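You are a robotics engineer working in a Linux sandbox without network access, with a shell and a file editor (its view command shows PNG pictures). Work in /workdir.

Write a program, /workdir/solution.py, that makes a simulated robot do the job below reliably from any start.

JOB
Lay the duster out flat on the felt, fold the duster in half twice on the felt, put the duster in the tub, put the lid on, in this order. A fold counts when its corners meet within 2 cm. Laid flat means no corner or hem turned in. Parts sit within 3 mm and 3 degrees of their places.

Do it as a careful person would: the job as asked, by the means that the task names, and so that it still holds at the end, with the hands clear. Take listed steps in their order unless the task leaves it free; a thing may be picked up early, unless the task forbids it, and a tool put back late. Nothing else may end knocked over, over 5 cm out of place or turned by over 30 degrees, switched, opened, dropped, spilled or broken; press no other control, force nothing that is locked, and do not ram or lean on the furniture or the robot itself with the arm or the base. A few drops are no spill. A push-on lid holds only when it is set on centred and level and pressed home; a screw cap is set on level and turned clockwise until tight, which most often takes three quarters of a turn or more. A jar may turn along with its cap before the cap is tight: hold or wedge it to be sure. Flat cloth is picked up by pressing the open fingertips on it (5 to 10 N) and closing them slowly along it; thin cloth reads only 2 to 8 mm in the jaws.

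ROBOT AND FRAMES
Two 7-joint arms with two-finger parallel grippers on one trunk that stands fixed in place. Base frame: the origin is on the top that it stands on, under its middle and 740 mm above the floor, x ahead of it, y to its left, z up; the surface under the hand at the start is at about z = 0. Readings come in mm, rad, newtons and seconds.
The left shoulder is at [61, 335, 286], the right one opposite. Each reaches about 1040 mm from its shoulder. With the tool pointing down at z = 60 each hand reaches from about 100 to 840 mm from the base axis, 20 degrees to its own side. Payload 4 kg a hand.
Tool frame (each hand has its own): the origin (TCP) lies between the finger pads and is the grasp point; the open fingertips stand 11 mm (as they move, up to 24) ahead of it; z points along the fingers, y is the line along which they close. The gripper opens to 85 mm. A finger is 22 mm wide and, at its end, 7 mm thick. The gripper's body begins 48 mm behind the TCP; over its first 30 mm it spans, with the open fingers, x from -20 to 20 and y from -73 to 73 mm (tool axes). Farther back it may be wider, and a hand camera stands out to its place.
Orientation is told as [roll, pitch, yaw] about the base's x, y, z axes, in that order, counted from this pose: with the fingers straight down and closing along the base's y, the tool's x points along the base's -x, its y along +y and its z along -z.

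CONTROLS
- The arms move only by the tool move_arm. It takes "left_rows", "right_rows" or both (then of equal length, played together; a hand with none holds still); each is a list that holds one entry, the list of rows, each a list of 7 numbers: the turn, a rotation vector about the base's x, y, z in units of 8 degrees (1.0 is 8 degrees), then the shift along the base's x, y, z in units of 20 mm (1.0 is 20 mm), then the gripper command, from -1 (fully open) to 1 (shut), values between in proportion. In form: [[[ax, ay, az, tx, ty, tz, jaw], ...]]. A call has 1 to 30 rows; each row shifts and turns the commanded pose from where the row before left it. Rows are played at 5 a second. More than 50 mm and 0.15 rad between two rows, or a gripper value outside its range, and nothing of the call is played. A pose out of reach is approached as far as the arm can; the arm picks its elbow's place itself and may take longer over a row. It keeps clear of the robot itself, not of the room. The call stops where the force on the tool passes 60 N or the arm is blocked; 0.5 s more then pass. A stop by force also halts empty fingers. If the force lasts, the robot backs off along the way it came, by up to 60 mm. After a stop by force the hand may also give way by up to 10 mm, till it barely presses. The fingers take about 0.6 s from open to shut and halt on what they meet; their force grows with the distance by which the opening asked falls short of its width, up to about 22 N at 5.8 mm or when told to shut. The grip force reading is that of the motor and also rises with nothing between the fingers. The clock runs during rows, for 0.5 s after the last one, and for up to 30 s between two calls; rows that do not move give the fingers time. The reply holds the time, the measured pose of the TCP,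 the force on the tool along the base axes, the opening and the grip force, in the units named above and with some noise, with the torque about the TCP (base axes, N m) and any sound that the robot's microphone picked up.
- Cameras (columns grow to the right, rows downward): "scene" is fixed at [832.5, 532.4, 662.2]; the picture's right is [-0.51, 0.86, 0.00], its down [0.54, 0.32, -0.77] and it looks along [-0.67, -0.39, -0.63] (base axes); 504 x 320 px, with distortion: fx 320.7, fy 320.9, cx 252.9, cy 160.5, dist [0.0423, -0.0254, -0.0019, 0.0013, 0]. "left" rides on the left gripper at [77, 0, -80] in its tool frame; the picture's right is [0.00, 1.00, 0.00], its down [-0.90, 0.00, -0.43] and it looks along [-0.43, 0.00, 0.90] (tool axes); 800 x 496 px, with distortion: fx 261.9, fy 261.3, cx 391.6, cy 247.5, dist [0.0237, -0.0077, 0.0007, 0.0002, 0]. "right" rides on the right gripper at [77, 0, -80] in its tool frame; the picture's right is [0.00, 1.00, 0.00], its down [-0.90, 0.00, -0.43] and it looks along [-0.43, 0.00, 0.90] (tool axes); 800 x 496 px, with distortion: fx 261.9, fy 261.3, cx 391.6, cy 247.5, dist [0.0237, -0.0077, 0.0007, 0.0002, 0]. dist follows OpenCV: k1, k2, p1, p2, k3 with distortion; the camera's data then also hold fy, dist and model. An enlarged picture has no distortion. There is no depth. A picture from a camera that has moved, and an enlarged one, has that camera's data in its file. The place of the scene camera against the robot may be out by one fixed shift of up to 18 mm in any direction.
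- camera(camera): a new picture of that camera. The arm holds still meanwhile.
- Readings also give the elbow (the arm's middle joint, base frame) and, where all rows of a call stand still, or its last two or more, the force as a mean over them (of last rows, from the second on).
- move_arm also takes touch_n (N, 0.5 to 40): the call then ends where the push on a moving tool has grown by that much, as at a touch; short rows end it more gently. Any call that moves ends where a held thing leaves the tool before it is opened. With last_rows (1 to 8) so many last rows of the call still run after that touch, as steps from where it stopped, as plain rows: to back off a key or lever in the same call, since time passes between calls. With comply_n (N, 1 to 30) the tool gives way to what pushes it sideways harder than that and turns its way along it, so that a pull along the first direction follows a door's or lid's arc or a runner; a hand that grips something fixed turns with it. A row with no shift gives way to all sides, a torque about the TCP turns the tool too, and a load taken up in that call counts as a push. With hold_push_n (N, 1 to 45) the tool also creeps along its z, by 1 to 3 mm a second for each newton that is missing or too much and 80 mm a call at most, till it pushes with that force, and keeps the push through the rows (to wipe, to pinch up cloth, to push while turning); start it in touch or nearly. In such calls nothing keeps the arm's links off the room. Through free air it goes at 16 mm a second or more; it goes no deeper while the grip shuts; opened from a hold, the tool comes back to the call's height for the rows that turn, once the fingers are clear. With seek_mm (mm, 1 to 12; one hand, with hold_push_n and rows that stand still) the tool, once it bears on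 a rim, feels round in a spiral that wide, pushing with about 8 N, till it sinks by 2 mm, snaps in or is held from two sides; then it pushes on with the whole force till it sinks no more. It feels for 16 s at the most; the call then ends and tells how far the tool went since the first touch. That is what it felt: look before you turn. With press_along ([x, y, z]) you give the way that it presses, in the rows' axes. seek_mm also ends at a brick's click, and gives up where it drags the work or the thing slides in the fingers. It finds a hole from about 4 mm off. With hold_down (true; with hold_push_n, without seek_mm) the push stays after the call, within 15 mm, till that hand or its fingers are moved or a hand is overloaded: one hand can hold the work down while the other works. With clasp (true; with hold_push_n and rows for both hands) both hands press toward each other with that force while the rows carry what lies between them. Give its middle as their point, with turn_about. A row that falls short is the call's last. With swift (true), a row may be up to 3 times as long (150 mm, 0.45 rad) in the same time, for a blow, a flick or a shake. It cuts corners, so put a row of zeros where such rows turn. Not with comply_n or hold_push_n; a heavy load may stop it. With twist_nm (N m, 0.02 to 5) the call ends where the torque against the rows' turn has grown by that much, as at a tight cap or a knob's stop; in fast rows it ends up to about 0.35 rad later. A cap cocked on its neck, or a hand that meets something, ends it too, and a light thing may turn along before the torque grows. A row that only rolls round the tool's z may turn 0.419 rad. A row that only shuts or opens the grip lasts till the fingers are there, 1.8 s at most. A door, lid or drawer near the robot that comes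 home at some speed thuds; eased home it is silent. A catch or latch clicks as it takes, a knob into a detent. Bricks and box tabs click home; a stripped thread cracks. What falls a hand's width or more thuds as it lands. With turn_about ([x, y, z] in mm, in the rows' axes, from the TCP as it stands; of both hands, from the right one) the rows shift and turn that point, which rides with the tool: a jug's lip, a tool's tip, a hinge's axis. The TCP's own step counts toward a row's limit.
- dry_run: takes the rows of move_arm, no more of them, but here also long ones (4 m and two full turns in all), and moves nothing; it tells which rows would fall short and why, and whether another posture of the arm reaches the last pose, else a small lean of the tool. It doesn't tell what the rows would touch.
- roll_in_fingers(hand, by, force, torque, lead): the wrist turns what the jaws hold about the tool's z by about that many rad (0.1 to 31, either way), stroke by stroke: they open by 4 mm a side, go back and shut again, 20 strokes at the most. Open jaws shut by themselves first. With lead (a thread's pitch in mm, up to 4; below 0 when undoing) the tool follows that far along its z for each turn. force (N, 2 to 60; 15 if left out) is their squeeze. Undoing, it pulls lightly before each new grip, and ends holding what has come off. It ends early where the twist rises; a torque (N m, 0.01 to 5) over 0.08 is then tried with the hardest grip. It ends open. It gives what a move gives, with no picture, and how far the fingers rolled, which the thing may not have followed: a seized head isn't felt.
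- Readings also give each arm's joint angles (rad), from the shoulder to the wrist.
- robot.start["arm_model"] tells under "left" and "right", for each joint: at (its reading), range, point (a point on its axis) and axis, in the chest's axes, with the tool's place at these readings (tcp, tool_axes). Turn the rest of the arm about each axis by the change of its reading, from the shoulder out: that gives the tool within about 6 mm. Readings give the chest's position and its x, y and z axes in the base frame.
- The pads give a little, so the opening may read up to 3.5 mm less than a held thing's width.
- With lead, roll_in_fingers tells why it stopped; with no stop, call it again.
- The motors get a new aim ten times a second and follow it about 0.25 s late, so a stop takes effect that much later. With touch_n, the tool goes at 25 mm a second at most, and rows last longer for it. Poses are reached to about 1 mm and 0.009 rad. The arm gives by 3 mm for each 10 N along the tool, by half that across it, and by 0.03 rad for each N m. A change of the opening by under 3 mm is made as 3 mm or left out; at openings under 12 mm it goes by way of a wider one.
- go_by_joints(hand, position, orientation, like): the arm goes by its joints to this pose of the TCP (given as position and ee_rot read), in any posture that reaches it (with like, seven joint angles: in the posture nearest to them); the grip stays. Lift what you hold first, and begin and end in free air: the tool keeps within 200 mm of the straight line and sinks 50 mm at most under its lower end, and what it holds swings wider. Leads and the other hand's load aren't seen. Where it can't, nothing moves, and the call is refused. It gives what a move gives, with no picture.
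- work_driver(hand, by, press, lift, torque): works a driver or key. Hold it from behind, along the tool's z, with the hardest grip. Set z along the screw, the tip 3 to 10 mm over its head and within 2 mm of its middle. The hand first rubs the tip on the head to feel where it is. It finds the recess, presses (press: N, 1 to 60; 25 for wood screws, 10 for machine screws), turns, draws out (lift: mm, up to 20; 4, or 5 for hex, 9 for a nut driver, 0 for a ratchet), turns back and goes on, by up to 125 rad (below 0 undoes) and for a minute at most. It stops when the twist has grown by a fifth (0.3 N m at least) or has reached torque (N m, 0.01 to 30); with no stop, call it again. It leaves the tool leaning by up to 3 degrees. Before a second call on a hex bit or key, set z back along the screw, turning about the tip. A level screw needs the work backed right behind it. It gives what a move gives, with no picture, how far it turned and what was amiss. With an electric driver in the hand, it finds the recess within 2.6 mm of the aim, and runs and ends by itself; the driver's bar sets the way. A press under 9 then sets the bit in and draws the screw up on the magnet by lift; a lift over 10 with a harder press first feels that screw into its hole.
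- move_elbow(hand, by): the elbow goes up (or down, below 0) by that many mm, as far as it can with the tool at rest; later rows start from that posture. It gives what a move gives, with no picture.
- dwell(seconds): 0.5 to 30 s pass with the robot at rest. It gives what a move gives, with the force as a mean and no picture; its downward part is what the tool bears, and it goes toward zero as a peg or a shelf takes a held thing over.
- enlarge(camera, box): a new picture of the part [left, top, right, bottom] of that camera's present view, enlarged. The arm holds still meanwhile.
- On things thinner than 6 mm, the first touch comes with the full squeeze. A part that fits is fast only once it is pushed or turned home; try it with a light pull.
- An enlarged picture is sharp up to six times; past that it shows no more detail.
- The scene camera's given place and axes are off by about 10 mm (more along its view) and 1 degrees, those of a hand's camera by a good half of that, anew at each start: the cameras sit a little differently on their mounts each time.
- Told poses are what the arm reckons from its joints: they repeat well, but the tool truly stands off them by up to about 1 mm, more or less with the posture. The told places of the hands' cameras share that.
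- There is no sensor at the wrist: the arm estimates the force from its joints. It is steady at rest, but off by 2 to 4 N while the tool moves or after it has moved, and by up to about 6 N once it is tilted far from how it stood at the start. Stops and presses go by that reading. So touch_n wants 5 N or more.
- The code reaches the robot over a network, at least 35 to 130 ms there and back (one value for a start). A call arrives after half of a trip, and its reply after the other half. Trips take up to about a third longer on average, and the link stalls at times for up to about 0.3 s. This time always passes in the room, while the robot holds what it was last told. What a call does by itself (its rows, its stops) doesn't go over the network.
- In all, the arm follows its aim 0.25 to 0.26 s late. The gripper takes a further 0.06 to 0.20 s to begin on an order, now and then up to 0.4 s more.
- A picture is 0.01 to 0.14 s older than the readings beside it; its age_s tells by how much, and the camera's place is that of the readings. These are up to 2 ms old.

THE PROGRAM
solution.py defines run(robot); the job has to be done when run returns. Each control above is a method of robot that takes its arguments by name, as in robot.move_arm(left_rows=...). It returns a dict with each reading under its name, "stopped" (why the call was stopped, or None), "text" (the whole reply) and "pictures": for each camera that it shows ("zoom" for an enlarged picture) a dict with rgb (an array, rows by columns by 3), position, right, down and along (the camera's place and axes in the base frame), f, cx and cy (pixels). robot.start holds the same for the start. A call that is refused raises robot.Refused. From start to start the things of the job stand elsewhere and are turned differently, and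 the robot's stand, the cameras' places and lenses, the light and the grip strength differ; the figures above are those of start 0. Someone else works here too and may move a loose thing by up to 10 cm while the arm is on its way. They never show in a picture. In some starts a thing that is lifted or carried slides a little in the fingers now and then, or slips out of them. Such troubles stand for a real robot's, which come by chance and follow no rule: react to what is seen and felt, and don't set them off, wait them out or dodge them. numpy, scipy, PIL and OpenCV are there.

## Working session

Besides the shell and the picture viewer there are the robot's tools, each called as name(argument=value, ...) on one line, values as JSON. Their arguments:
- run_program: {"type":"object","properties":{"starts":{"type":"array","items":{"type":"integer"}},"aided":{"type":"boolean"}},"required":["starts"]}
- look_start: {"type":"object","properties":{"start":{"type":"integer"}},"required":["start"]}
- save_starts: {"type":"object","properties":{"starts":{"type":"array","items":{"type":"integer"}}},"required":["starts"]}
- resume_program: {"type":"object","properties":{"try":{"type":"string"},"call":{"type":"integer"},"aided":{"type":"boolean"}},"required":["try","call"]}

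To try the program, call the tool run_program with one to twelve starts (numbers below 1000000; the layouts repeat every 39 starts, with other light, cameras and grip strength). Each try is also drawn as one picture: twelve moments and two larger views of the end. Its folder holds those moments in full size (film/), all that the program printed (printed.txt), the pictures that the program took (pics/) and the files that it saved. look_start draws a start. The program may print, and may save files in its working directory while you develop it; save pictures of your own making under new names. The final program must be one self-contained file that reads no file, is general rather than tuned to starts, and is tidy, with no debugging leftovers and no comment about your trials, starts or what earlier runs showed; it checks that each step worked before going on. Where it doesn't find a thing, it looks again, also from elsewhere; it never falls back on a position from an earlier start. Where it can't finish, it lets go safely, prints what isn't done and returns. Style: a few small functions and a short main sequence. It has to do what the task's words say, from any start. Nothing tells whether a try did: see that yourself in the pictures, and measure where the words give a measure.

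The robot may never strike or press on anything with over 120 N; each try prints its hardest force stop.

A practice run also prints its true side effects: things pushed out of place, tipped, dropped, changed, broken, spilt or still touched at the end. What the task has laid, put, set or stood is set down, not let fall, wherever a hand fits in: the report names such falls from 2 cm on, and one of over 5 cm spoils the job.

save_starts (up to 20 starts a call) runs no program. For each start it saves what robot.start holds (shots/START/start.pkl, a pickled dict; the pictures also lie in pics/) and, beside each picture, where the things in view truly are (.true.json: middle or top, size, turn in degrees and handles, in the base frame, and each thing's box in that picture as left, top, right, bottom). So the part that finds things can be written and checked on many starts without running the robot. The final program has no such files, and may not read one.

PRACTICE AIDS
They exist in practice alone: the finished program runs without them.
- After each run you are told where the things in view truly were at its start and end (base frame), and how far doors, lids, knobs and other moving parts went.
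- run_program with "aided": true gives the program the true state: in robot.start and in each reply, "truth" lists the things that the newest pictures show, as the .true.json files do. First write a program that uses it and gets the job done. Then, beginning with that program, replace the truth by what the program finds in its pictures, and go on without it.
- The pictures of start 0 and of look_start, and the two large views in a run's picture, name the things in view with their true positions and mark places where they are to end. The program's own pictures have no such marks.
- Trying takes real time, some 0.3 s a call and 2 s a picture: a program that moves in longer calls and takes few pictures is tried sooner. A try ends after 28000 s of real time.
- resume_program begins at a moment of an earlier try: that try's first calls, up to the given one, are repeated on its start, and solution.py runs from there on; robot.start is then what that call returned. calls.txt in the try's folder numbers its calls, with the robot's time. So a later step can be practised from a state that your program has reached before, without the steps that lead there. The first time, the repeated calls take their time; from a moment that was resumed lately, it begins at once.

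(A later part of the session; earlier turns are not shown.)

```bash
cd /workdir; cat src/b_vision.py
```

```text
# ---------------------------------------------------------------- pictures

class View:
    """A picture with its camera's geometry; `mount` corrects the camera's told place and axes."""

    def __init__(self, picture, mount=np.zeros(6)):
        self.picture, self.mount = picture, mount
        self.rgb = np.asarray(picture['rgb'], np.float32)
        self.red, self.blue, self.light = tones(self.rgb)
        self.wood = (abs(self.red) < 0.08) & (abs(self.blue) < 0.1) & (self.light > -0.35)

    def frame(self, mount):
        told = np.array([self.picture[k] for k in ('right', 'down', 'along')], float)
        axes = Rotation.from_rotvec(mount[3:] / 1000).as_matrix() @ told
        return np.array(self.picture['position']) + mount[:3] @ told, axes

    def rays(self, points, z):
        place, axes = self.frame(self.mount)
        return (xyz(points, z) - place) @ axes.T

    def landing(self, rays, z, mount):
        place, axes = self.frame(mount)
        ways = rays @ axes
        hits = place + ways * ((z - place[2]) / ways[:, 2])[:, None]
        return hits[:, 0] + 1j * hits[:, 1]

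    def read(self, image, points, z):
        """The image's values at these points of the level plane z; zero where they are not in view."""
        lens, rays = self.picture, self.rays(points, z)
        x, y = (rays[..., i] / np.maximum(rays[..., 2], 1) for i in (0, 1))
        k1, k2, p1, p2 = lens.get('dist', np.zeros(5))[:4]
        r2 = x * x + y * y
        radial = 1 + k1 * r2 + k2 * r2 * r2
        u = lens['cx'] + lens['f'] * (x * radial + 2 * p1 * x * y + p2 * (r2 + 2 * x * x))
        v = lens['cy'] + lens.get('fy', lens['f']) * (y * radial + 2 * p2 * x * y + p1 * (r2 + 2 * y * y))
        u[r2 > 3.5] = -9
        return cv2.remap(np.float32(image), np.float32(u), np.float32(v), cv2.INTER_LINEAR)

    def shows(self, kind):
        """Which pixels have that thing's colour."""
        if kind.name == 'lid':
            return self.red < -0.35
        grey = (abs(self.red + 0.19) < 0.08) & (abs(self.blue - 0.36) < 0.14)
        return grey & ((self.light > 0) if kind is TUB else (abs(self.light + 0.5) < 0.4))


def tones(rgb):
    """Log redness, blueness and lightness of each pixel, counted from those of the wooden top."""
    log = np.log(cv2.GaussianBlur(rgb, (0, 0), 0.7) + 4)
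    tone = np.dstack([log[..., 0] - log[..., 1], log[..., 2] - log[..., 1], log[..., 1]])
    sample, wood = tone[::4, ::4].reshape(-1, 3), np.array([0.19, -0.37, 5.1])
    for spread in (0.15, 0.1, 0.07):
        like = sample[(abs(sample - wood) < [spread, spread, 0.4]).all(1)]
        if len(like) > 100:
            wood = np.median(like, 0)
    return np.moveaxis(tone - wood.astype(np.float32), -1, 0)


def search(views, kind, around, radius):
    """The square of that kind that fits the views best, to some mm, or None."""
    step = 6
    points = grid(around, radius + kind.side * 0.7, step)
    votes = sum(view.read(view.shows(kind) - (1.0 * view.wood if kind is FELT else 0.5 * ~view.shows(kind)), points, kind.top)
                for view in views)
    size, box = len(points), round(kind.side / step) | 1
    middle, found = (size - 1) / 2, []
    for degrees in range(0, 90, 2):
        turned = cv2.warpAffine(votes, cv2.getRotationMatrix2D((middle, middle), degrees, 1), (size, size))
        inner, outer = (cv2.boxFilter(turned, -1, (n, n), normalize=False, borderType=cv2.BORDER_CONSTANT)
                        for n in (box, box + 8))
        _, score, _, (col, row) = cv2.minMaxLoc(2 * inner - outer)
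        axis = np.exp(1j * np.radians(degrees))
        found.append((score, Square(around + axis * step * complex(col - middle, row - middle), axis, kind.side)))
    score, square = max(found, key=lambda entry: entry[0])
    return square if score > 0.3 * box * box else None


def edge_rays(view, kind, square, span):
    """Camera rays to the colour edges near the square's sides, and the side that each belongs to."""
    offsets = np.arange(-span - 2, span + 2.1, 0.5)
    sides = np.repeat(QUARTERS, 40)
    feet = square.side * (0.5 + 1j * np.tile(np.linspace(-0.46, 0.46, 40), 4))
    points = square.at + square.axis * sides[:, None] * (feet[:, None] + offsets)
    profile = view.read(view.rgb @ np.float32(kind.edge_colour), points, kind.top)
    in_view = view.read(view.light > -1.2, points, kind.top)[:, :len(offsets) // 2 + 4].min(1) > 0.9
    slope = gaussian_filter1d(profile, 1.5, axis=1, order=1)
    rows, peak = np.arange(len(feet)), slope[:, 3:-3].argmax(1) + 3
    before, top, after = (slope[rows, peak + k] for k in (-1, 0, 1))
    shift = 0.5 * np.clip((before - after) / np.minimum(2 * (before - 2 * top + after), -1e-6), -1, 1)
    good = in_view & (top > 3)
    return view.rays(points[rows, peak] + square.axis * sides * shift, kind.top)[good], sides[good]


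def refine(views, kind, square, calibrate=False):
    """Fits the square to its edges: with its apparent size, or else with the camera's mount. None if unseen."""
    for span in (16, 7, 3):
        edges = [edge_rays(view, kind, square, span) for view in views]

        def misses(x):
            mount = x[3:] if calibrate else views[0].mount
            side = kind.side if calibrate else x[3]
            gaps = [along(view.landing(rays, kind.top, mount) - complex(*x[:2]), sides * np.exp(1j * x[2])) - side / 2
                    for view, (rays, sides) in zip(views, edges)]
            softened = np.arcsinh(np.concatenate(gaps) * 9 / span) * span / 9
            return np.r_[softened, x[3:] / 8 if calibrate else (side - kind.side) / 20]

        start = [square.at.real, square.at.imag, np.angle(square.axis), *(views[0].mount if calibrate else [square.side])]
        fit = least_squares(misses, start, x_scale='jac')
        square = Square(complex(*fit.x[:2]), np.exp(1j * fit.x[2]), kind.side if calibrate else fit.x[3])
        for view in views if calibrate else ():
            view.mount = fit.x[3:]
    return square if (abs(fit.fun) < 0.6).sum() > 50 * len(views) else None


def duster_ring(views, around, radius, step, felt, tub):
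    """The duster's outline on the table as points 2 mm apart, anticlockwise, or None."""
    points = grid(around, radius, step)
    limit = np.where(outside(felt, points) < -3 * step, 0.03, -0.16)
    mask = np.zeros(points.shape, bool)
    for view in views:
        hue = view.read((view.red > -0.13) & (view.red < 0.15) & (view.light > -1.6), points, 2)
        mask |= (view.read(view.blue, points, 2) < limit) & (hue > 0.5)
    if tub:
        mask &= outside(tub, points) > 0
    mask = cv2.morphologyEx(np.uint8(mask), cv2.MORPH_OPEN, np.ones((2, 2) if step > 3 else (3, 3)))
    contours = cv2.findContours(mask, cv2.RETR_EXTERNAL, cv2.CHAIN_APPROX_NONE)[0]
    contour = max(contours, key=cv2.contourArea, default=None)
    if contour is None or cv2.contourArea(contour) * step ** 2 < 3000:
        return None
    ring = gaussian_filter1d(points[contour[:, 0, 1], contour[:, 0, 0]], 1, mode='wrap')
    ring = ring if area(ring) > 0 else ring[::-1]
    way = np.cumsum(abs(ring - np.roll(ring, 1)))
    return np.interp(np.arange(0, way[-1], 2), way, ring, period=way[-1])


def area(ring):
    return (np.conj(ring) * np.roll(ring, -1)).imag.sum() / 2



def corners_of(ring):
    """The outline's jutting corners in their order; blunt is how much of the tip is missing."""
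    turn = np.angle((np.roll(ring, -12) - ring) / (ring - np.roll(ring, 12)))
    corners = []
    for index in np.flatnonzero((turn > 0.5) & (turn == maximum_filter1d(turn, 19, mode='wrap'))):
        near = np.roll(ring, -index)
        before, after = near[-13:-5].mean(), near[6:14].mean()
        back, forth = unit(near[-23:-15].mean() - before), unit(near[16:24].mean() - after)
        angle = np.angle(back / forth) % (2 * np.pi)
        if 0.2 < angle < 2.7:
            inward = unit(back + forth)
            tip = min(near[np.arange(-8, 9)], key=lambda point: along(point, inward))
            corners.append(Corner(tip, inward, angle, along(tip - crossing(before, back, after, forth), inward), index))
    return corners


def sides_of(ring, corners):
    """(corner, next corner, how far the outline between them strays from straight) all round."""
    for a, b in zip(corners, corners[1:] + corners[:1]):
        if a is not b:
            points = np.roll(ring, -a.index)[:(b.index - a.index) % len(ring)]
            yield a, b, abs(along(points - a.at, 1j * unit(b.at - a.at))).max()


def quad_of(ring):
    """Where the lines along the four sides of a roughly oblong outline meet, anticlockwise, a longest side first."""
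    box = cv2.boxPoints(cv2.minAreaRect(np.float32(np.c_[ring.real, ring.imag]))) @ [1, 1j]
    ends = sorted(np.argmin(abs(ring - corner)) for corner in box)
    lines = []
    for first, last in zip(ends, ends[1:] + [ends[0] + len(ring)]):
        stretch = np.take(ring, np.linspace(first, last + 1, 40).astype(int), mode='wrap')
        lines.append((stretch[5:20].mean(), stretch[20:35].mean() - stretch[5:20].mean()))
    quad = np.array([crossing(*lines[k - 1], *lines[k]) for k in range(4)])
    return np.roll(quad, -np.argmax(abs(np.roll(quad, -1) - quad)))


def crossing(point, way, other_point, other_way):
    return point + way * along(other_point - point, 1j * other_way) / (along(way, 1j * other_way) or 1e-9)


def tip_toward(ring, way):
    """How far the outline reaches that way from its middle, and how wide it is 8 and 16 mm short of there."""
    local = (ring - ring.mean()) / way
    reach = local.real.max()
    return reach, np.ptp(local.imag[local.real > reach - 8]), np.ptp(local.imag[local.real > reach - 16])


def still_there(view, ring, near, slack):
    """Whether the duster's outline near that place is still where the ring has it."""
    outward = -1j * unit(np.roll(ring, -3) - np.roll(ring, 3))
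    points = (ring + outward * np.array([[-slack], [slack]]))[:, abs(ring - near) < 80]
    inner, outer = view.read(view.blue < -0.16, points, 2) > 0.5
    clear = view.read(view.light > -1, points, 2).min(0) > 0.9
    return ((~inner | outer) & clear).sum() <= 0.4 * clear.sum() + 2
```

```bash
cd /workdir; cat src/d_bench.py src/f_finish.py src/z_dev.py
```

```text
# ---------------------------------------------------------------- the workplace

class Bench:
    """What is known of the table and the things on it, and the hands that work there."""

    def __init__(self, robot):
        self.robot, self.arms = robot, Arms(robot)
        self.random = np.random.default_rng(0)
        self.mounts, self.inward, self.last_held = {}, {}, []
        self.felt = self.tub = self.lid = self.wall = self.duster = self.middle = None

    def strain(self, hand, pose, in_tub=False):
        """The cost of a pose, from the arm's limits and from nearness to things; 0 is easy."""
        balls, excess = arm_balls(hand, pose)
        at, z, radius = balls[:, 0] + 1j * balls[:, 1], balls[:, 2], balls[:, 3]
        gaps = [gap(balls, MAST_BALLS) - 10, gap(balls[:len(HAND_BALLS)], BASE_BALLS) - 10, (z - radius)[4:].min(),
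                FELT_TO_WALL - 50 - (along(at - self.felt.at, self.wall) + radius).max()]
        for thing, top in ((None if in_tub else self.tub, TUB.top), (self.lid, LID.top)):
            if thing:
                gaps.append((np.hypot(np.maximum(outside(thing, at), 0), np.maximum(z - top, 0)) - radius).min() - 14)
        return sum(max(0, e) ** 2 for e in excess + [(12 - g) / 5 for g in gaps])

    def stance(self, hand, pose, leans=ANY_LEAN, back=0, **options):
        """(cost, pose) for the easiest of these leans, added to the pose's own and then backed off along the tool."""
        best = np.inf, pose
        for lean in leans:
            if abs(lean) ** 2 * 6 >= best[0]:
                break
            leant = backed_off(pose._replace(lean=pose.lean + lean), back)
            best = min(best, (abs(lean) ** 2 * 6 + self.strain(hand, leant, **options), leant), key=cost_of)
        return best

    def trouble(self, path):
        """The worst strain and crowding on the way along the path."""
        now, worst = self.arms.poses(), 0
        for stop in path:
            goal = {**now, **stop}
            for share in (0.34, 0.67, 1) if goal != now else ():
                poses = {hand: between(now[hand], goal[hand], share) for hand in HANDS}
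                worst = max(worst, crowding(poses) + sum(self.strain(hand, poses[hand]) for hand in stop))
            now = goal
        return worst

    def travel(self, goals):
        """Takes the hands through the air to these poses, by a way that is clear of the room and the robot."""
        now, found = self.arms.poses(), []
        bound = max(crowding({**now, **ends}) + sum(self.strain(hand, ends[hand]) for hand in goals) for ends in (now, goals))
        for path in air_paths(now, goals):
            cost = self.trouble(path) - bound
            if cost > 1:
                found.append((cost, path))
            elif self.arms.can_follow(path):
                break
        else:
            path = next((path for cost, path in sorted(found, key=cost_of)[:5] if cost < OUT and self.arms.can_follow(path)), None)
            if not path:
                raise Hitch('no clear way for the ' + ' and '.join(goals) + ' arm')
        self.arms.follow(path)
        self.arms.right_elbows(goals)

    def resting(self, hand, busy):
        """A pose for this hand that is out of the way of the other one's poses."""
        now, taken = self.arms.pose(hand), np.vstack([arm_balls(OTHER[hand], pose)[0] for pose in busy])

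        def cost(pose):
            strain = max(self.strain(hand, stop) for stop in air_way(hand, now, pose, 130, True)[1:])
            apart = gap(arm_balls(hand, pose)[0], taken)
            return strain + abs(pose.at - now.at) / 300 - min(abs(pose.at - busy[0].at), 450) / 60 - min(apart, 150) / 15
        places = SHOULDER[hand] + 380 * np.exp(1j * np.radians(np.arange(-105, 106, 15)))
        return min([Pose(at, 230, bearing(hand, at) - np.pi, 0j) for at in places] + [now] * int(now.z > 150), key=cost)

    def go(self, goals, then=()):
        """Takes hands to their goals, and an idle hand out of the way of these and of the path that follows."""
        for idle in set(HANDS) - set(goals):
            rest = self.resting(idle, [stop[OTHER[idle]] for stop in (goals, *then)])
            if rest != self.arms.pose(idle):
                goals = {**goals, idle: rest}
        try:
            self.travel(goals)
        except Hitch:
            for hand in HANDS:
                self.travel({hand: self.resting(hand, [self.arms.pose(OTHER[hand])] + [goals.get(OTHER[hand])] * (OTHER[hand] in goals))})
            self.travel(goals)

    def outlooks(self, at, back, hands=HANDS, axis=None):
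        """(cost, hand, pose) for looking down on a place, the best first."""
        found = []
        for hand, way in product(hands, (axis or self.felt.axis) * QUARTERS):
            yaw = wound(hand, at, np.angle(way))
            cost, pose = self.stance(hand, Pose(at + way * (300 - back) / 3.5, 0, yaw, 0j), back=back)
            x, y, _ = attitude(pose).apply([-77, 0, 104])
            cost += (abs(pose.at + complex(x, y) - at) / 80) ** 2 + abs(yaw - self.arms.pose(hand).yaw) / 4
            found.append((cost + abs(at - SHOULDER[hand]) / 500 + (hand not in self.mounts), hand, pose))
        return sorted(found, key=cost_of)

    def picture(self, camera, close=False):
        if close:
            picture = self.robot.enlarge(camera=camera, box=[140, 0, 660, 322])['pictures']['zoom']
        else:
            picture = self.robot.camera(camera=camera)['pictures'][camera]
        return View(picture, self.mounts.get(camera, np.zeros(6)))

    def view_from(self, outlooks, close=True):
        """A picture from the first of these outlooks that a hand gets to."""
        for _, hand, pose in outlooks[:4]:
            self.arms.jaws[hand] = OPEN
            try:
                self.go({hand: pose})
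            except Hitch:
                continue
            return self.picture(hand, close)
        raise Hitch('no hand gets to look there')

    def all_views(self):
        return [self.picture(camera) for camera in ('scene',) + HANDS]

    def calibrate(self, hand):
        """Finds the felt exactly, and how the hand's camera sits on its mount, from views of the felt's edges."""
        views, outlooks = [], self.outlooks(self.felt.at, 380, [hand])
        ordered = sorted(outlooks[:3], key=lambda outlook: outlook[2].yaw)
        if abs(ordered[0][2].yaw - self.arms.pose(hand).yaw) > abs(ordered[-1][2].yaw - self.arms.pose(hand).yaw):
            ordered.reverse()
        for outlook in ordered:
            try:
                views.append(self.view_from([outlook], close=False))
            except Hitch:
                continue
        felt = len(views) > 1 and search(views, FELT, self.felt.at, 120)
        felt = felt and refine(views, FELT, felt, calibrate=True)
        if not felt:
            raise Hitch('the felt is not seen from above')
        self.felt, self.mounts[hand] = felt, views[0].mount
        return views

    def look_down(self, at, back, axis=None):
        """A close view of the place from above, by a calibrated camera."""
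        hand = self.outlooks(at, back, axis=axis)[0][1]
        if hand not in self.mounts:
            self.calibrate(hand)
        return self.view_from(self.outlooks(at, back, [hand], axis))

    def measure(self, kind, guess):
        """The tub's or the lid's exact place, looked for near the guess and then all over the table."""
        for _ in range(4):
            if guess:
                view = self.look_down(guess.at, 235 + kind.top, guess.axis)
                seen = search([view], kind, guess.at, 130)
                exact = seen and abs(seen.at - guess.at) < 30 and refine([view], kind, seen)
                if exact and abs(exact.side - kind.side) < 9:
                    return exact
            guess = guess and seen or search(self.all_views(), kind, self.felt.at, 550)
        raise Hitch(f'the {kind.name} is not to be seen')

    def outline(self):
        """The duster's outline from above; it is looked for where it was last and then all over the table."""
        for _ in range(5):
            ring = duster_ring([self.look_down(self.duster, 300)], self.duster, 330, 1.2, self.felt, self.tub)
            if ring is not None and abs(ring.mean() - self.duster) < 70:
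                self.duster = ring.mean()
                return ring
            if ring is None:
                ring = duster_ring(self.all_views(), self.felt.at, 650, 4, self.felt, self.tub)
            self.duster = self.felt.at + 300 * self.random.normal(size=2) @ [1, 1j] if ring is None else ring.mean()
        raise Hitch('the duster is not to be seen')


def cost_of(entry):
    return entry[0]


def survey(bench):
    """Finds the felt, the wall, the tub, the lid and the duster."""
    views = bench.all_views()
    felt = bench.felt = search(views, FELT, 300, 700)
    if not felt:
        raise Hitch('the felt is not to be seen')
    tub, lid = search(views, TUB, felt.at, 450), search(views, LID, felt.at, 550)
    # The felt lies at the table's front edge, so nothing stands beyond that side; the wall is opposite.
    standing = np.array([MAST, *SHOULDER.values()] + [thing.at for thing in (tub, lid) if thing]) - felt.at
    bench.wall = -min(felt.axis * QUARTERS, key=lambda way: along(standing, way).max())
    views += bench.calibrate(bench.outlooks((tub or felt).at, 285)[0][1])
    bench.tub = bench.measure(TUB, tub)
    bench.lid = bench.measure(LID, search(views, LID, felt.at, 550))
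    ring = duster_ring(views, felt.at, 650, 4, bench.felt, bench.tub)
    bench.duster = felt.at if ring is None else ring.mean()


# ---------------------------------------------------------------- folding

HALF = DUSTER_SIDE / 2
FOLD_PATH = ((-185, 165), (-175, 135), (-110, 100), (-55, 55), (-20, 25), (0, 10))  # (ahead of the end, height)


def carried(held, to, turn, z):
    """The hands' poses after they are taken to that middle and turned about it, together."""
    spin = np.exp(1j * turn)
    return {hand: Pose(to + (pose.at - middle_of(held)) * spin, z, pose.yaw + turn, pose.lean * spin) for hand, pose in held.items()}


def steady_stances(bench, stops, limit):
    """(cost, first poses) with one sideways lean for each hand that serves at all the stops."""
    cost, leans = 0, {}
    for hand in stops[0]:
        best = limit, 0
        for lean in SIDE_LEAN:
            worst = 40 * lean ** 2
            for pose in (stop[hand] for stop in stops):
                if worst < best[0]:
                    worst = max(worst, 40 * lean ** 2 + bench.strain(hand, pose._replace(lean=pose.lean + lean * np.exp(1j * pose.yaw))))
            best = min(best, (worst, lean), key=cost_of)
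        cost, leans[hand] = cost + best[0], best[1]
        if cost >= limit:
            return np.inf, None
    leant = [{hand: pose._replace(lean=pose.lean + leans[hand] * np.exp(1j * pose.yaw)) for hand, pose in stop.items()} for stop in stops]
    return cost + max(map(crowding, leant)), leant[0]


def holds_of(grips):
    """Every way to share the grips out among upright hands."""
    for hands, sides in product(permutations(HANDS, len(grips)), product((1j, -1j), repeat=len(grips))):
        yield {hand: Pose(grip.at, 0, wound(hand, grip.at, np.angle(grip.inward * side)), 0j) for hand, grip, side in zip(hands, grips, sides)}


def fold_cost(bench, held, ahead, middle, way, limit):
    """(cost, pinching poses) for a fold by this hold that ends with its middle there, facing that way."""
    end, turn = middle + way * 62, np.angle(way / ahead)
    stops = [held] + [carried(held, end + way * s, turn, z) for s, z in (FOLD_PATH[-1], FOLD_PATH[0])]
    cost, poses = steady_stances(bench, stops, limit)
    return cost + abs(turn) / 2 + abs(end - 90 * way - middle_of(held)) / 400, poses


def fold_plans(bench, creases, spots):
    """(cost, pinching poses, path, way)s for the folds along these creases, the best first."""
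    plans, limit = [], OUT
    holds = [(held, grips[0].inward * side) for grips in creases for held in holds_of(grips) for side in (1, -1)
             if steady_stances(bench, [held], OUT)[0] < OUT]
    for (spot_cost, middle, way), (held, ahead) in product(spots, holds):
        if spot_cost < limit and along(way, ahead) > -0.1:
            cost, poses = fold_cost(bench, held, ahead, middle, way, limit - spot_cost)
            if spot_cost + cost < limit:
                plans.append((spot_cost + cost, poses, ahead, middle, way))
                limit = min(limit, spot_cost + cost + 1.5)
    return sorted(plans, key=cost_of)


def fold_path(held, ahead, middle, way):
    end, turn = middle + way * 62, np.angle(way / ahead)
    start, above = middle_of(held), end + way * FOLD_PATH[0][0]
    rise = [carried(held, start + (above - start) * share, turn * share, z) for share, z in ((0, 100), (0, 165), (0.5, 165))]
    return rise + [carried(held, end + way * s, turn, z) for s, z in FOLD_PATH]


def spots_for(bench, length, width, onward):
    """(cost, middle, way)s for cloth of this size on the felt; onward(middle, way) costs the next step."""
    spots, shape = [], rectangle(length + 20, width + 10)
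    for way in bench.felt.axis * np.exp(2j * np.pi * np.arange(12) / 12):
        for middle in grid(bench.felt.at, 105, 52.5, bench.felt.axis).ravel():
            cost = clutter(bench, middle + way * shape, -10)
            if cost < 3:
                spots.append((cost + onward(middle, way), middle, way))
    return sorted(spots, key=cost_of)


def second_fold_cost(bench, middle, way):
    best = OUT
    for held in holds_of([Grip(middle + side * 56 * way, 1j * way) for side in (1, -1)]):
        for ahead, shift in product((1j * way, -1j * way), (0, -60)):
            best = min(best, fold_cost(bench, held, ahead, middle + shift * ahead, ahead, best)[0])
    return best


def crease_grips(quad):
    """Grips at both ends of the line that halves the first side square; the fingers close across it."""
    way, start = 1j * unit(quad[1] - quad[0]), quad[:2].mean()
    depth = along(quad[2:].mean() - start, way)
    return [Grip(start + 18 * way, 1j * way), Grip(start + (depth - 18) * way, 1j * way)]


def middle_grips(quad):
    start, end = quad[:2].mean(), quad[2:].mean()
    way = unit(end - start)
    return [Grip(start + 18 * way, 1j * way), Grip(end - 18 * way, 1j * way)]


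# ---- dev tail
import time, pickle, sys, traceback
T0=time.time(); REC=[]
def log(*a,out=False):
    t=f"[{time.time()-T0:.0f}] "+' '.join(str(x).replace("np.float64","").replace("np.complex128","") for x in a)
    open('log.txt','a').write(t+'\n')
    if out: print(t)
def fmt(p): return f'({p.at.real:.0f},{p.at.imag:.0f},{p.z:.0f} y{np.degrees(p.yaw):.0f} l{np.degrees(abs(p.lean)):.0f})'
def fmts(P): return ' '.join(h[0]+fmt(p) for h,p in P.items())
class Spy:
    def __init__(s,r): s.r=r; s.start=r.start; s.Refused=r.Refused; s.truth={}; s.n=0; s.t=0
    def __getattr__(s,name):
        f=getattr(s.r,name)
        def g(**k):
            s.n+=1
            try: r=f(**k)
            except s.Refused as e: log(s.n,'REFUSED',name,e); raise
            s.t=r.get('t',s.t)
            if name in('camera','enlarge'): s.truth.update({t['name']:t for t in r.get('truth',[])})
            if name=='dry_run':
                for key in r:
                    if 'fall short' in key: log(s.n,'dry',key[:5],r[key].split("(",1)[-1][:60])
            elif r.get('stopped'): log(s.n,'touch' if 'as much as' in r['stopped'] else 'STOP',r['stopped'][11:30 if 'as much as' in r['stopped'] else 100])
            if name=='move_elbow': log(s.n,'elbow',k['hand'],r[k['hand']+'_elbow'])
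            return r
        return g
def sq(q): return None if not q else f'({q.at.real:.1f},{q.at.imag:.1f} {np.degrees(np.angle(q.axis)):.1f} {q.side:.1f})'
def save(): pickle.dump(REC,open('rec.pkl','wb'))
_bm=best_move
def best_move(bench,moves):
    t=time.time(); r=_bm(bench,moves); d=[c for c,m in moves if m is r[0]][0]
    log(f'  move doubt {d:.1f}',fmts(r[1]),'->',fmts(r[2][-1]),f'{time.time()-t:.1f}s'); REC[-1]['grips']=[g.at for g in r[0].grips]; save(); return r
_st=stretch
def stretch(bench,sure):
    a=bench.arms; s0=abs(a.pose('left').at-a.pose('right').at); _st(bench,sure); r=abs(a.pose("left").at-a.pose("right").at); log(f"  stretch {int(sure)} {s0:.0f}->{r:.0f}",a.state['left_opening'],a.state['right_opening']); return r
_pi=pinch
def pinch(bench,*a,**k):
    r=_pi(bench,*a,**k); A=bench.arms; log('  pinched n',bench.robot.n,[(h[0],A.state[h+'_opening'],round(A.pose(h).z,1),A.state[h+'_contact_force'][2]) for h in HANDS if A.jaws[h]==0]); return r
_ld=Bench.look_down
def look_down(s,*a,**k): s.lastview=_ld(s,*a,**k); return s.lastview
Bench.look_down=look_down
_ol=Bench.outline
def outline(b):
    ring=_ol(b); spy=b.robot
    d=spy.truth.get('duster',{}); cs=corners_of(ring); v=b.lastview
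    P=grid(ring.mean(),260,1.0,b.felt.axis)[::-1]
    REC.append(dict(ring=ring,truth=d,img=v.read(v.rgb,P,2).astype(np.uint8),P0=P[0,0],ax=b.felt.axis,n=spy.n)); save()
    pickle.dump({k:v for k,v in vars(b).items() if k in('wall','mounts','duster','last_held','middle')} | {k:tuple(getattr(b,k)) for k in ('felt','tub','lid')},open(f'bench{spy.n}.pkl','wb'))
    log(f'#{len(REC)} n{spy.n} t{spy.t:.0f} area {area(ring)/297**2:.3f} open',d.get('lies_open'),[(round(np.degrees(c.angle)),round(c.blunt)) for c in cs] if len(cs)<6 else len(cs))
    return ring
Bench.outline=outline
def run(robot):
    spy=Spy(robot); b=Bench(spy)
    try: test(spy,b)
    except Exception as e:
        log('EXC',repr(e),[(f.name,f.lineno) for f in traceback.extract_tb(e.__traceback__)][1:],out=True)
    log('end t',spy.t,'calls',spy.n,[round(area(r['ring'])/297**2,2) for r in REC],out=True)
```

```bash
cd /workdir; cat src/e_cloth.py
```

```text
# ---------------------------------------------------------------- pinching and laying cloth

def middle_of(poses):
    return np.mean([pose.at for pose in poses.values()])


def stances(bench, poses):
    """(cost, poses) with the leans that the arms need; near the table a hand's two fingers stay level."""
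    cost, leant = 0, {}
    for hand, pose in poses.items():
        way, inward = np.exp(1j * pose.yaw), middle_of(poses) - pose.at
        splay = way * along(inward, way) / (abs(inward) + 1) * max(0, 100 - abs(inward)) / 800
        strain, leant[hand] = bench.stance(hand, pose._replace(lean=splay), ANY_LEAN if pose.z > 40 else SIDE_LEAN * way)
        cost += strain
    return cost + crowding(leant), leant


def pinch_stances(bench, grips):
    """(cost, poses) for every way to share the grips out among the hands, the best first."""
    found = []
    for hands, sides in product(permutations(HANDS, len(grips)), product((1j, -1j), repeat=len(grips))):
        cost, poses = stances(bench, {hand: Pose(grip.at, 0, wound(hand, grip.at, np.angle(grip.inward * side)), 0j)
                                      for hand, grip, side in zip(hands, grips, sides)})
        # Leaning fingertips touch with their lower edge.
        found.append((cost, {hand: pose._replace(at=pose.at + 9 * pose.lean / max(abs(pose.lean), 0.2)) for hand, pose in poses.items()}))
    return sorted(found, key=cost_of)


def clutter(bench, points, overhang=-20):
    """The cost of cloth lying at these points, off the felt or against other things."""
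    gaps = [overhang - outside(bench.felt, points), outside(bench.tub, points) - 20, outside(bench.lid, points) - 12]
    gaps += [abs(points - post) - 66 for post in (MAST, *SHOULDER.values())]
    return sum((max(0, -gap.min()) / 11) ** 2 for gap in gaps)


def rectangle(length, width):
    ring = np.exp(2j * np.pi * np.arange(48) / 48)
    ring /= np.maximum(abs(ring.real), abs(ring.imag))
    return (ring.real * length + 1j * ring.imag * width) / 2


def lay_plans(bench, held, ahead, lay, limit=OUT):
    """(cost, way, path) for hanging the cloth over a spot's far end (4 stops) and drawing it down; the best first."""
    middle, height, plans = middle_of(held), max(pose.z for pose in held.values()), []
    high = lay.length + 45
    for spot_cost, centre, way in lay.spots:
        end, turn = centre + way * lay.behind, np.angle(way / ahead)
        across = end - way * lay.run - middle
        stops = [(middle + across * share, turn * share, max(z * high, min(height, high)))
                 for share, z in ((0, 0.45), (0.3, 0.9), (0.65, 1), (1, 1))]
        stops += [(end + way * s, turn, z) for s, z in ((-lay.run, high - 35), (80 - lay.run, high - 70), (35 + high / 2 - lay.run, high / 2 - 20),
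                                                        (high - lay.run - 15, 30), (10, 14), (0, 2))]
        base, worst, path = spot_cost + abs(turn) / 3 + abs(across) / 800, 0, []
        for at, angle, z in reversed(stops):
            if base + worst >= limit:
                break
            cost, poses = stances(bench, {hand: Pose(at + (pose.at - middle) * np.exp(1j * angle), z, pose.yaw + angle, 0j)
                                          for hand, pose in held.items()})
            worst, path = max(worst, cost), [poses] + path
        if base + worst < limit:
            plans.append((base + worst, way, path))
            limit = min(limit, base + worst + 2)
    return sorted(plans, key=cost_of)


def best_move(bench, moves):
    """Of (cost, move)s the one that costs least with the arms' strain, its pinching poses and the path after them."""
    limit, best = 3 * OUT, None
    for doubt, move in sorted(moves, key=cost_of):
        for cost, poses in pinch_stances(bench, move.grips) if doubt < limit else ():
            if cost < OUT:
                for lay_cost, _, path in lay_plans(bench, poses, move.ahead, move.lay, min(OUT, 2 * (limit - doubt) - cost))[:1]:
                    limit, best = doubt + (cost + lay_cost) / 2, (move, poses, path)
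    if not best:
        raise Hitch('the duster lies out of reach')
    return best


def pinch(bench, ring, moves, width, creep):
    """Pinches the cloth for the best of the moves; while they shut, the fingers creep inward by that much."""
    arms = bench.arms
    move, poses, path = best_move(bench, moves)
    arms.jaws.update({hand: width for hand in poses})
    bench.go({hand: backed_off(pose, 70) for hand, pose in poses.items()}, path)
    if ring is not None and not all(still_there(bench.picture(hand), ring, pose.at, 10) for hand, pose in poses.items()):
        raise Hitch('the duster has been moved')
    arms.follow([{hand: backed_off(pose, 22) for hand, pose in poses.items()}], 20)
    arms.feel([{hand: backed_off(pose, 1) for hand, pose in poses.items()}], 5, 8)
    arms.rub({hand: grip.inward * creep for hand, grip in zip(poses, move.grips)}, 0, 6, 6)
    bench.inward = {hand: grip.inward / np.exp(1j * poses[hand].yaw) for hand, grip in zip(poses, move.grips)}
    if not all(map(arms.holds, poses)):
        let_go(bench, list(poses), width + 6, creep + 8 * bool(creep))
        raise Hitch('the pinch took nothing')
    return move, list(poses)


def hang(bench, hands, ahead, lay):
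    """Carries the cloth to where it hangs ready to be laid; returns the way that it will be drawn and that path."""
    for _, way, path in lay_plans(bench, bench.arms.poses(hands), ahead, lay, 2 * OUT)[:6]:
        if bench.arms.can_follow(path):
            bench.arms.follow(path[:4])
            bench.duster = middle_of(path[-1]) - way * lay.behind
            return way, path[4:]
    raise Hitch('there is no way to lay the duster from this hold')


def let_go(bench, hands, width, smooth):
    """Opens the fingers and lifts them off; to smooth the pinch out, they press and wipe outward as they open."""
    arms = bench.arms
    bench.last_held = [arms.pose(hand).at for hand in hands]
    if smooth:
        arms.rub({hand: -bench.inward[hand] * np.exp(1j * arms.pose(hand).yaw) * smooth for hand in hands}, width, 5, 3)
    else:
        arms.set_jaws(hands, width)
    arms.follow([raised(arms.poses(hands), 70)], 25)


def set_down(bench):
    """After a hitch: lowers what is still held, on the felt if it can, lets go of it and lifts the hands."""
    arms = bench.arms
    held = arms.poses([hand for hand in HANDS if arms.holds(hand)])
    if held and max(pose.z for pose in held.values()) > 40:
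        over_felt = {hand: pose._replace(at=pose.at + bench.middle - middle_of(held), z=60) for hand, pose in held.items()}
        try:
            bench.go(stances(bench, over_felt)[1])
        except Hitch:
            pass
        arms.feel([{hand: arms.pose(hand)._replace(z=10) for hand in held}], 20, 10)
        bench.duster = middle_of(arms.poses(held))
    for hand in HANDS:
        arms.set_jaws([hand], max(arms.jaws[hand], 45))
        if arms.pose(hand).z < 90:
            arms.play(arms.rows([{hand: arms.pose(hand)._replace(z=100)}], 25, 0.14))


def felt_spots(bench, length, width, onward):
    """The best (cost, middle, way)s for cloth of this size on the felt; onward(middle, way) costs the next step."""
    spots, shape = [], rectangle(length, width)
    room = (FELT.side - width) / 2 - 12
    for way in bench.felt.axis * np.exp(2j * np.pi * np.arange(24) / 24):
        fits = sorted([(clutter(bench, middle + way * shape) + abs(middle - bench.middle) / 400, middle)
                       for middle in grid(bench.felt.at, room, room / 4, bench.felt.axis).ravel()], key=cost_of)
        spots += [(cost, middle, way) for cost, middle in fits if cost < fits[0][0] + 1]
    spots = sorted(spots, key=cost_of)
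    spots = [spot for spot in spots if spot[0] < spots[0][0] + 4]
    spots = sorted([(cost + onward(middle, way), middle, way) for cost, middle, way in spots[::len(spots) // 150 + 1]], key=cost_of)
    kept = []
    for cost, middle, way in spots:
        if not any(abs(way - other) < 0.3 and abs(middle - near) < 45 for _, near, other in kept):
            kept.append((cost - spots[0][0], middle, way))
    return kept[:16]


# ---------------------------------------------------------------- spreading the duster

CORNER_WIDTH, ROUNDS = 38, 30


def corner_grip(corner):
    return Grip(corner.at + corner.inward * np.clip(29 - corner.blunt, 18, 27), corner.inward)


def spreading_lays(bench):
    """How the duster can be laid on the felt: from one corner, and from a hem so that two hands reach another hem."""
    def regrip(middle, way):
        for extra, hem in ((0, -way), (1, 1j * way), (1, -1j * way)):
            outward = hem * unit(1 + np.array([1j, -1j]))
            yield extra + pinch_stances(bench, [Grip(middle + 178 * out, -out) for out in outward])[0][0] / 2

    def onward(middle, way):
        costs = regrip(middle, way)
        tail = next(costs)
        return tail if tail < 1.5 else min(tail, *costs)
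    bench.middle = bench.felt.at
    hem = Lay(262, 307, 112, felt_spots(bench, DUSTER_SIDE, DUSTER_SIDE, onward))
    bench.middle = hem.spots[0][1]
    kite = np.r_[np.linspace(-230, 200, 12), 100j, -100j]
    drapes = [(clutter(bench, bench.middle + way * kite, 15) / 2, bench.middle, way)
              for way in bench.felt.axis * np.exp(2j * np.pi * np.arange(12) / 12)]
    return Lay(380, 425, 168, sorted(drapes, key=cost_of)), hem


def falseness(corner):
    """How little this looks like one of the duster's own corners, lying open."""
    return min(abs(corner.angle - np.pi / 2) / 0.25 + max(0, corner.blunt - 3) / 3, 5)


def spreading_moves(ring, drape, hem, last_held):
    """(doubt, move)s: both ends of a straight side for two hands; a corner or any point of the outline for one."""
    corners, moves = corners_of(ring), []
    for a, b, stray in sides_of(ring, corners):
        length = abs(b.at - a.at)
        if 190 < length < 315:
            lesser, greater = sorted(map(falseness, (a, b)))
            doubt = lesser + greater / 2 + max(0, 290 - length) / 40 + stray / 12
            doubt += 2 * sum(abs(corner.at - at) < 75 for corner in (a, b) for at in last_held) * (len(last_held) - 1)
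            moves.append((doubt, Move([corner_grip(a), corner_grip(b)], -1j * unit(b.at - a.at), hem)))
    for corner in corners:
        doubt = 7 + max(0, corner.angle - 1.7) / 0.3 + max(0, corner.blunt) / 8 - abs(corner.at - ring.mean()) / 150
        moves.append((doubt, Move([corner_grip(corner)], -corner.inward, drape)))
    for point, inward in zip(ring[::25], 1j * unit(np.roll(ring, -8) - np.roll(ring, 8))[::25]):
        moves.append((12, Move([Grip(point + 24 * inward, inward)], -inward, drape)))
    return moves


def stretch(bench, sure):
    """Draws the hands apart until the cloth between them is taut: by a little where it is sure to be a whole hem."""
    arms = bench.arms

    def apart(by):
        held = arms.poses()
        return [{hand: pose._replace(at=pose.at + by / 2 * unit(pose.at - middle_of(held))) for hand, pose in held.items()}]

    def span():
        return abs(arms.pose('left').at - arms.pose('right').at)
    arms.follow(apart(np.clip(234 - span(), 5, 12) if sure else 4), 3)
    if not sure and arms.feel(apart(max(300 - span(), 10)), 2, 3.5):
        arms.follow(apart(-5))


def spread(bench, ring, moves):
    """One round of lifting the duster and laying it down again."""
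    nearly_flat = area(ring) > 0.89 * DUSTER_SIDE ** 2
    move, hands = pinch(bench, ring if nearly_flat else None, moves, CORNER_WIDTH, CORNER_WIDTH / 2 - 2)
    way, path = hang(bench, hands, move.ahead, move.lay)
    if len(hands) == 2:
        stretch(bench, nearly_flat and abs(move.grips[0].at - move.grips[1].at) > 238)
        _, path = hang(bench, hands, way, move.lay)
    bench.arms.follow(path, 25)
    let_go(bench, hands, CORNER_WIDTH + 6, CORNER_WIDTH / 2 + 6)


def lies_flat(bench, ring):
    """Whether the duster lies open on the felt, with four pointed corners and straight hems."""
    quad = quad_of(ring)
    tips = [tip_toward(ring, unit(corner - ring.mean())) for corner in quad]
    return (area(ring) > 0.925 * DUSTER_SIDE ** 2 and outside(bench.felt, ring).max() < 0
            and all(reach > 194 and narrow < 28 and 26 < wide < 52 for reach, narrow, wide in tips)
            and all(stray < 13 for _, _, stray in sides_of(ring, corners_of(ring))))


def flatten(bench):
    """Lays the duster out until it lies flat; returns its outline."""
    drape, hem = spreading_lays(bench)
    best = stale = 0
    for _ in range(ROUNDS):
        try:
            ring = bench.outline()
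            if lies_flat(bench, ring):
                return ring
            best, stale = (area(ring), 0) if area(ring) > best + 1000 else (best, stale + 1)
            moves = spreading_moves(ring, drape, hem, bench.last_held)
            if stale > 5:
                moves, best = [entry for entry in moves if entry[1].lay is drape], 0
            spread(bench, ring, [(doubt + bench.random.normal(0, 0.4), move) for doubt, move in moves])
        except Hitch:
            set_down(bench)
    raise Hitch('the duster does not come to lie flat')
```

```bash
cd /workdir; cat dev/common.py; echo ------; cat dev/e8.py; echo ------; cat dev/r3.py; echo -----; cat dev/res.sh dev/resume.py; echo ----; cat dev/lib.py; echo; cat dev/mont.py dev/lg.sh; ls runs | tail -30
```

```text
def meet(spy):
    d=spy.truth.get('duster')
    if d: C=np.array(d['own_corners']); return [round(np.linalg.norm(C[i]-C[j])) for i,j in ((0,1),(1,2),(2,3),(3,0),(0,2),(1,3))]
_fo=fold
def fold(bench,*a):
    way,ring=_fo(bench,*a); q=quad_of(ring); log('FOLD n',bench.robot.n,'way',np.round(way,3),'sides',np.round(abs(np.roll(q,-1)-q)),meet(bench.robot),out=True); return way,ring
_sd=set_down
def set_down(b): log('HITCH',sys.exc_info()[1]); _sd(b)
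K=[0]
def snap(b,tag,at,size=330,z=20):
    p=b.robot.start.get('pictures',{}).get('scene') or SCENE.get('p') or SCENE.setdefault('p',b.robot.camera(camera='scene')['pictures']['scene'])
    d=xyz(at,z)-p['position']; r=d@p['along']; u=p['cx']+p['f']*(d@p['right'])/r; v=p['cy']+p['f']*(d@p['down'])/r; h=p['f']*size/r/2
    im=b.robot.enlarge(camera='scene',box=[int(max(0,u-h)),int(max(0,v-h*.66)),int(min(504,u+h)),int(min(320,v+h*.66))])['pictures']['zoom']['rgb']
    K[0]+=1; cv2.imwrite(f'x{K[0]:02d}_{tag}.png',np.asarray(im)[...,::-1])
SCENE={}
def rel(b,way,tag):
    """true corners in the frame of the way, from the hands' middle"""
    d=b.robot.truth.get('duster'); C=np.array(d['own_corners']); P=(C[:,0]+1j*C[:,1]); m=P.mean(); Q=(P-m)/way
    log(tag,'along',np.round(Q.real).astype(int).tolist(),'across',np.round(Q.imag).astype(int).tolist(),'z',C[:,2].astype(int).tolist(),'max',max(meet(b.robot)),out=True)
def tc(b): return np.array(b.robot.truth['duster']['own_corners'])
def own(b,hand,tag,box=(330,215,450,325)):
    im=b.robot.enlarge(camera=hand,box=list(box))['pictures']['zoom']['rgb']; K[0]+=1
    im=np.clip(255*(np.asarray(im)/255.)**0.6,0,255).astype(np.uint8); cv2.imwrite(f'x{K[0]:02d}_{tag}.png',im[...,::-1])
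------
def fold_x(b,ring,grips_list,spots,PR,tag):
    A=b.arms; O=22-28j
    lay=Lay(147,PR['run'],55,spots)
    moves=[(0,Move([g._replace(at=g.at-G[0].inward*s*PR['bias']) for g in G],G[0].inward*s,lay)) for G in grips_list for s in (1,-1)]
    if PR.get('want') is not None: moves=[m for m in moves if PR['want'](m[1])]
    move,P,path=best_move(b,moves); W=PR['w']
    C=tc(b)@[1,1j,0]; top=along(C-move.grips[0].at,move.ahead)<0
    A.jaws.update(left=W,right=W); b.go({h:backed_off(p,70) for h,p in P.items()},path)
    A.follow([{h:backed_off(p,22) for h,p in P.items()}],20); A.feel([{h:backed_off(p,1) for h,p in P.items()}],5,8)
    def st(t,way,pic=None):
        if pic: snap(b,tag+t,*pic)
        else: spy_cam(b)
        C=tc(b); Z=C@[1,1j,0]; Q=(Z-Z.mean())/way
        log(tag,t,' '.join(f"{'T' if top[i] else 'B'}{NAME[i]}({Q[i].real:.0f},{Q[i].imag:.0f},z{C[i,2]:.0f})" for i in sorted(range(4),key=lambda i:(not top[i],NAME[i]))),'meet',meet(b.robot)[:4],max(meet(b.robot)),[A.state[h+'_opening'] for h in HANDS],out=True)
    st('before',move.ahead)
    A.rub({h:0 for h in P},PR['shut'],PR['F'],6); st('pinched',move.ahead)
    way,path=hang(b,list(P),move.ahead,lay); st('hang',way,(middle_of(A.poses())+O,400,110))
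    end={h:p._replace(z=PR['z']) for h,p in path[-2].items()}
    A.follow(path[:-2]+[end],20); st('taut',way)
    A.set_jaws(HANDS,30); A.follow([raised(A.poses(),70)],25); ring=b.outline(); st('free',way,(ring.mean()+O,300,10))
    for i in range(4): NAME[i]='o' if top[i] else 'i'
    return way,ring
def spy_cam(b): b.robot.camera(camera='scene')
NAME=['']*4
def open_grips(q,way):
    if along(q[:2].mean()-q.mean(),way)>0: q=np.roll(q,2)
    w=1j*unit(q[1]-q[0]); m=q[:2].mean(); depth=along(q[2:].mean()-m,w)
    return [Grip(m+18*w,1j*w),Grip(m+(depth-18)*w,1j*w)]
def two_hands(b,at,way,apart):
    return pinch_stances(b,[Grip(at+side*apart/2*1j*way,way) for side in (1,-1)])[0][0]
def spots2(b):
    S=[(clutter(b,m+w*rectangle(170,170))+abs(np.angle((b.tub.at-m)/w))/4,m,w) for w in b.felt.axis*np.exp(2j*np.pi*np.arange(24)/24) for m in grid(b.felt.at,100,50,b.felt.axis).ravel()]
    return sorted([s for s in S if s[0]<1.5],key=cost_of)
def test(spy,b):
    restore(spy,b,0,0); ring=b.outline(); half=148.5
    def refold(middle, way):
        return max(two_hands(b,middle,1j*way,110),two_hands(b,middle+70*way,way,260))/2
    quad=quad_of(ring)
    if P1: way,ring=fold_x(b,ring,[crease_grips(quad),crease_grips(np.roll(quad,1))],felt_spots(b,half,297,refold),P1,'A')
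    else: way=WAY; NAME[:]=NM
    way,ring=fold_x(b,ring,[open_grips(quad_of(ring),way)],spots2(b),P2,'B')
------
def meet(spy):
    d=spy.truth.get('duster')
    if d: C=np.array(d['own_corners']); return [round(np.linalg.norm(C[i]-C[j])) for i,j in ((0,1),(1,2),(2,3),(3,0),(0,2),(1,3))]
_fo=fold
def fold(bench,*a):
    way,ring=_fo(bench,*a); q=quad_of(ring); log('FOLD n',bench.robot.n,'way',np.round(way,3),'sides',np.round(abs(np.roll(q,-1)-q)),meet(bench.robot),out=True); return way,ring
_sd=set_down
def set_down(b): log('HITCH',sys.exc_info()[1]); _sd(b)
def test(spy,b):
    survey(b); ring=flatten(b); log('FLAT')
    fold_twice(b,ring)
ROUNDS=10
-----
#!/bin/bash
# res.sh TRY N file : build a program that resumes with the bench saved at call N
cd /workdir; python -c "print('SAVED=',open('runs/$1/bench$2.pkl','rb').read())" > /tmp/res_tail.py; cat dev/resume.py dev/common.py $3 >> /tmp/res_tail.py; dev/build.sh /tmp/res_tail.py
def restore(spy,b,tr,n):
    """bench as saved at an earlier look"""
    d=pickle.loads(SAVED)
    for k,v in d.items(): setattr(b,k,Square(*v) if k in('felt','tub','lid') else v)
    if isinstance(b.wall,tuple): b.wall=b.wall[0]
    b.arms.state=spy.dwell(seconds=0.5)
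    for h in HANDS: b.arms.jaws[h]=round(b.arms.state[h+'_opening']) if b.arms.state[h+'_opening']>12 else 0
----
import pickle,json,time,glob,os,sys
exec(''.join(open(f).read() for f in sorted(glob.glob('/workdir/src/[a-f]_*.py'))))
def loadpic(f):
    p=json.load(open(f[:-4]+'.json')); p['rgb']=cv2.imread(f)[...,::-1].copy(); return p
def sq(q): return None if not q else f'({q.at.real:.1f},{q.at.imag:.1f} {np.degrees(np.angle(q.axis)):.1f} {q.side:.1f})'
def load(tr,n=None):
    f=sorted(glob.glob(f'/workdir/runs/{tr}*/bench{n or "*"}.pkl'),key=lambda f:int(f.split('bench')[-1][:-4]))[-1]
    d=pickle.load(open(f,'rb')); R=pickle.load(open(os.path.dirname(f)+'/rec.pkl','rb'))
    class Rb: start={}
    b=Bench(Rb())
    for k,v in d.items(): setattr(b,k,Square(*v) if k in('felt','tub','lid') else v)
    if isinstance(b.wall,tuple): b.wall=b.wall[0]
    return b,R
def fmt(p): return f'({p.at.real:.0f},{p.at.imag:.0f},{p.z:.0f} y{np.degrees(p.yaw):.0f} l{np.degrees(abs(p.lean)):.0f})'
def fmts(P): return ' '.join(h[0]+fmt(p) for h,p in P.items())

import sys,glob,cv2,numpy as np
d=sys.argv[1]; pat=sys.argv[2] if len(sys.argv)>2 else 'x*.png'; cols=int(sys.argv[3]) if len(sys.argv)>3 else 3
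import os
if not os.path.isdir(d): d=sorted(glob.glob(f'/workdir/runs/{d}*'))[-1]
fs=sorted(glob.glob(d+'/'+pat)); W=int(sys.argv[4]) if len(sys.argv)>4 else 520; H=int(W*0.68); ims=[]
for f in fs:
    im=cv2.imread(f); k=min(W/im.shape[1],H/im.shape[0]); im=cv2.resize(im,None,fx=k,fy=k,interpolation=cv2.INTER_AREA)
    o=np.zeros((H,W,3),np.uint8); o[:im.shape[0],:im.shape[1]]=im[:H,:W]; cv2.putText(o,os.path.basename(f)[:-4],(3,H-5),0,0.4,(0,255,255),1); ims.append(o)
while len(ims)%cols: ims.append(np.zeros((H,W,3),np.uint8))
cv2.imwrite('/workdir/view/m.png',np.vstack([np.hstack(ims[i:i+cols]) for i in range(0,len(ims),cols)]))
#!/bin/bash
# lg.sh RUN starts...
r=$1; shift; for s in "$@"; do echo == $s; grep -a -E '#|pinched|stretch|HITCH|STOP|FOLD|EXC' /workdir/runs/${r}_start$s/log.txt | cut -d' ' -f2- | tr -d "()'" | sed 's/ open .*//; s/ area//; s/ t[0-9]* / /; s/pinched n//; s/, [0-9.-]*, [0-9.-]*\([],]\)/\1/g; s/the //g; s/force on tool passed its limit at//; s/readings are.*//; s/stretch/st/; s/did not get there.*//' | tr '\n' ' ' | sed 's/#/\n#/g' | tr -s ' '| cut -c1-190; done
023_start8
023_start9
024_start0
024_start2
024_start3
024_start5
024_start8
024_start9
025_start0
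025_start10
025_start11
025_start2
025_start3
025_start9
026_start10
027_start2
028_start2
029_start2
030_start2
031_start2
032_start2
033_start2
034_start2
035_start2
036_start2
037_start2
038_start2
039_start2
040_start2
041_start2
```

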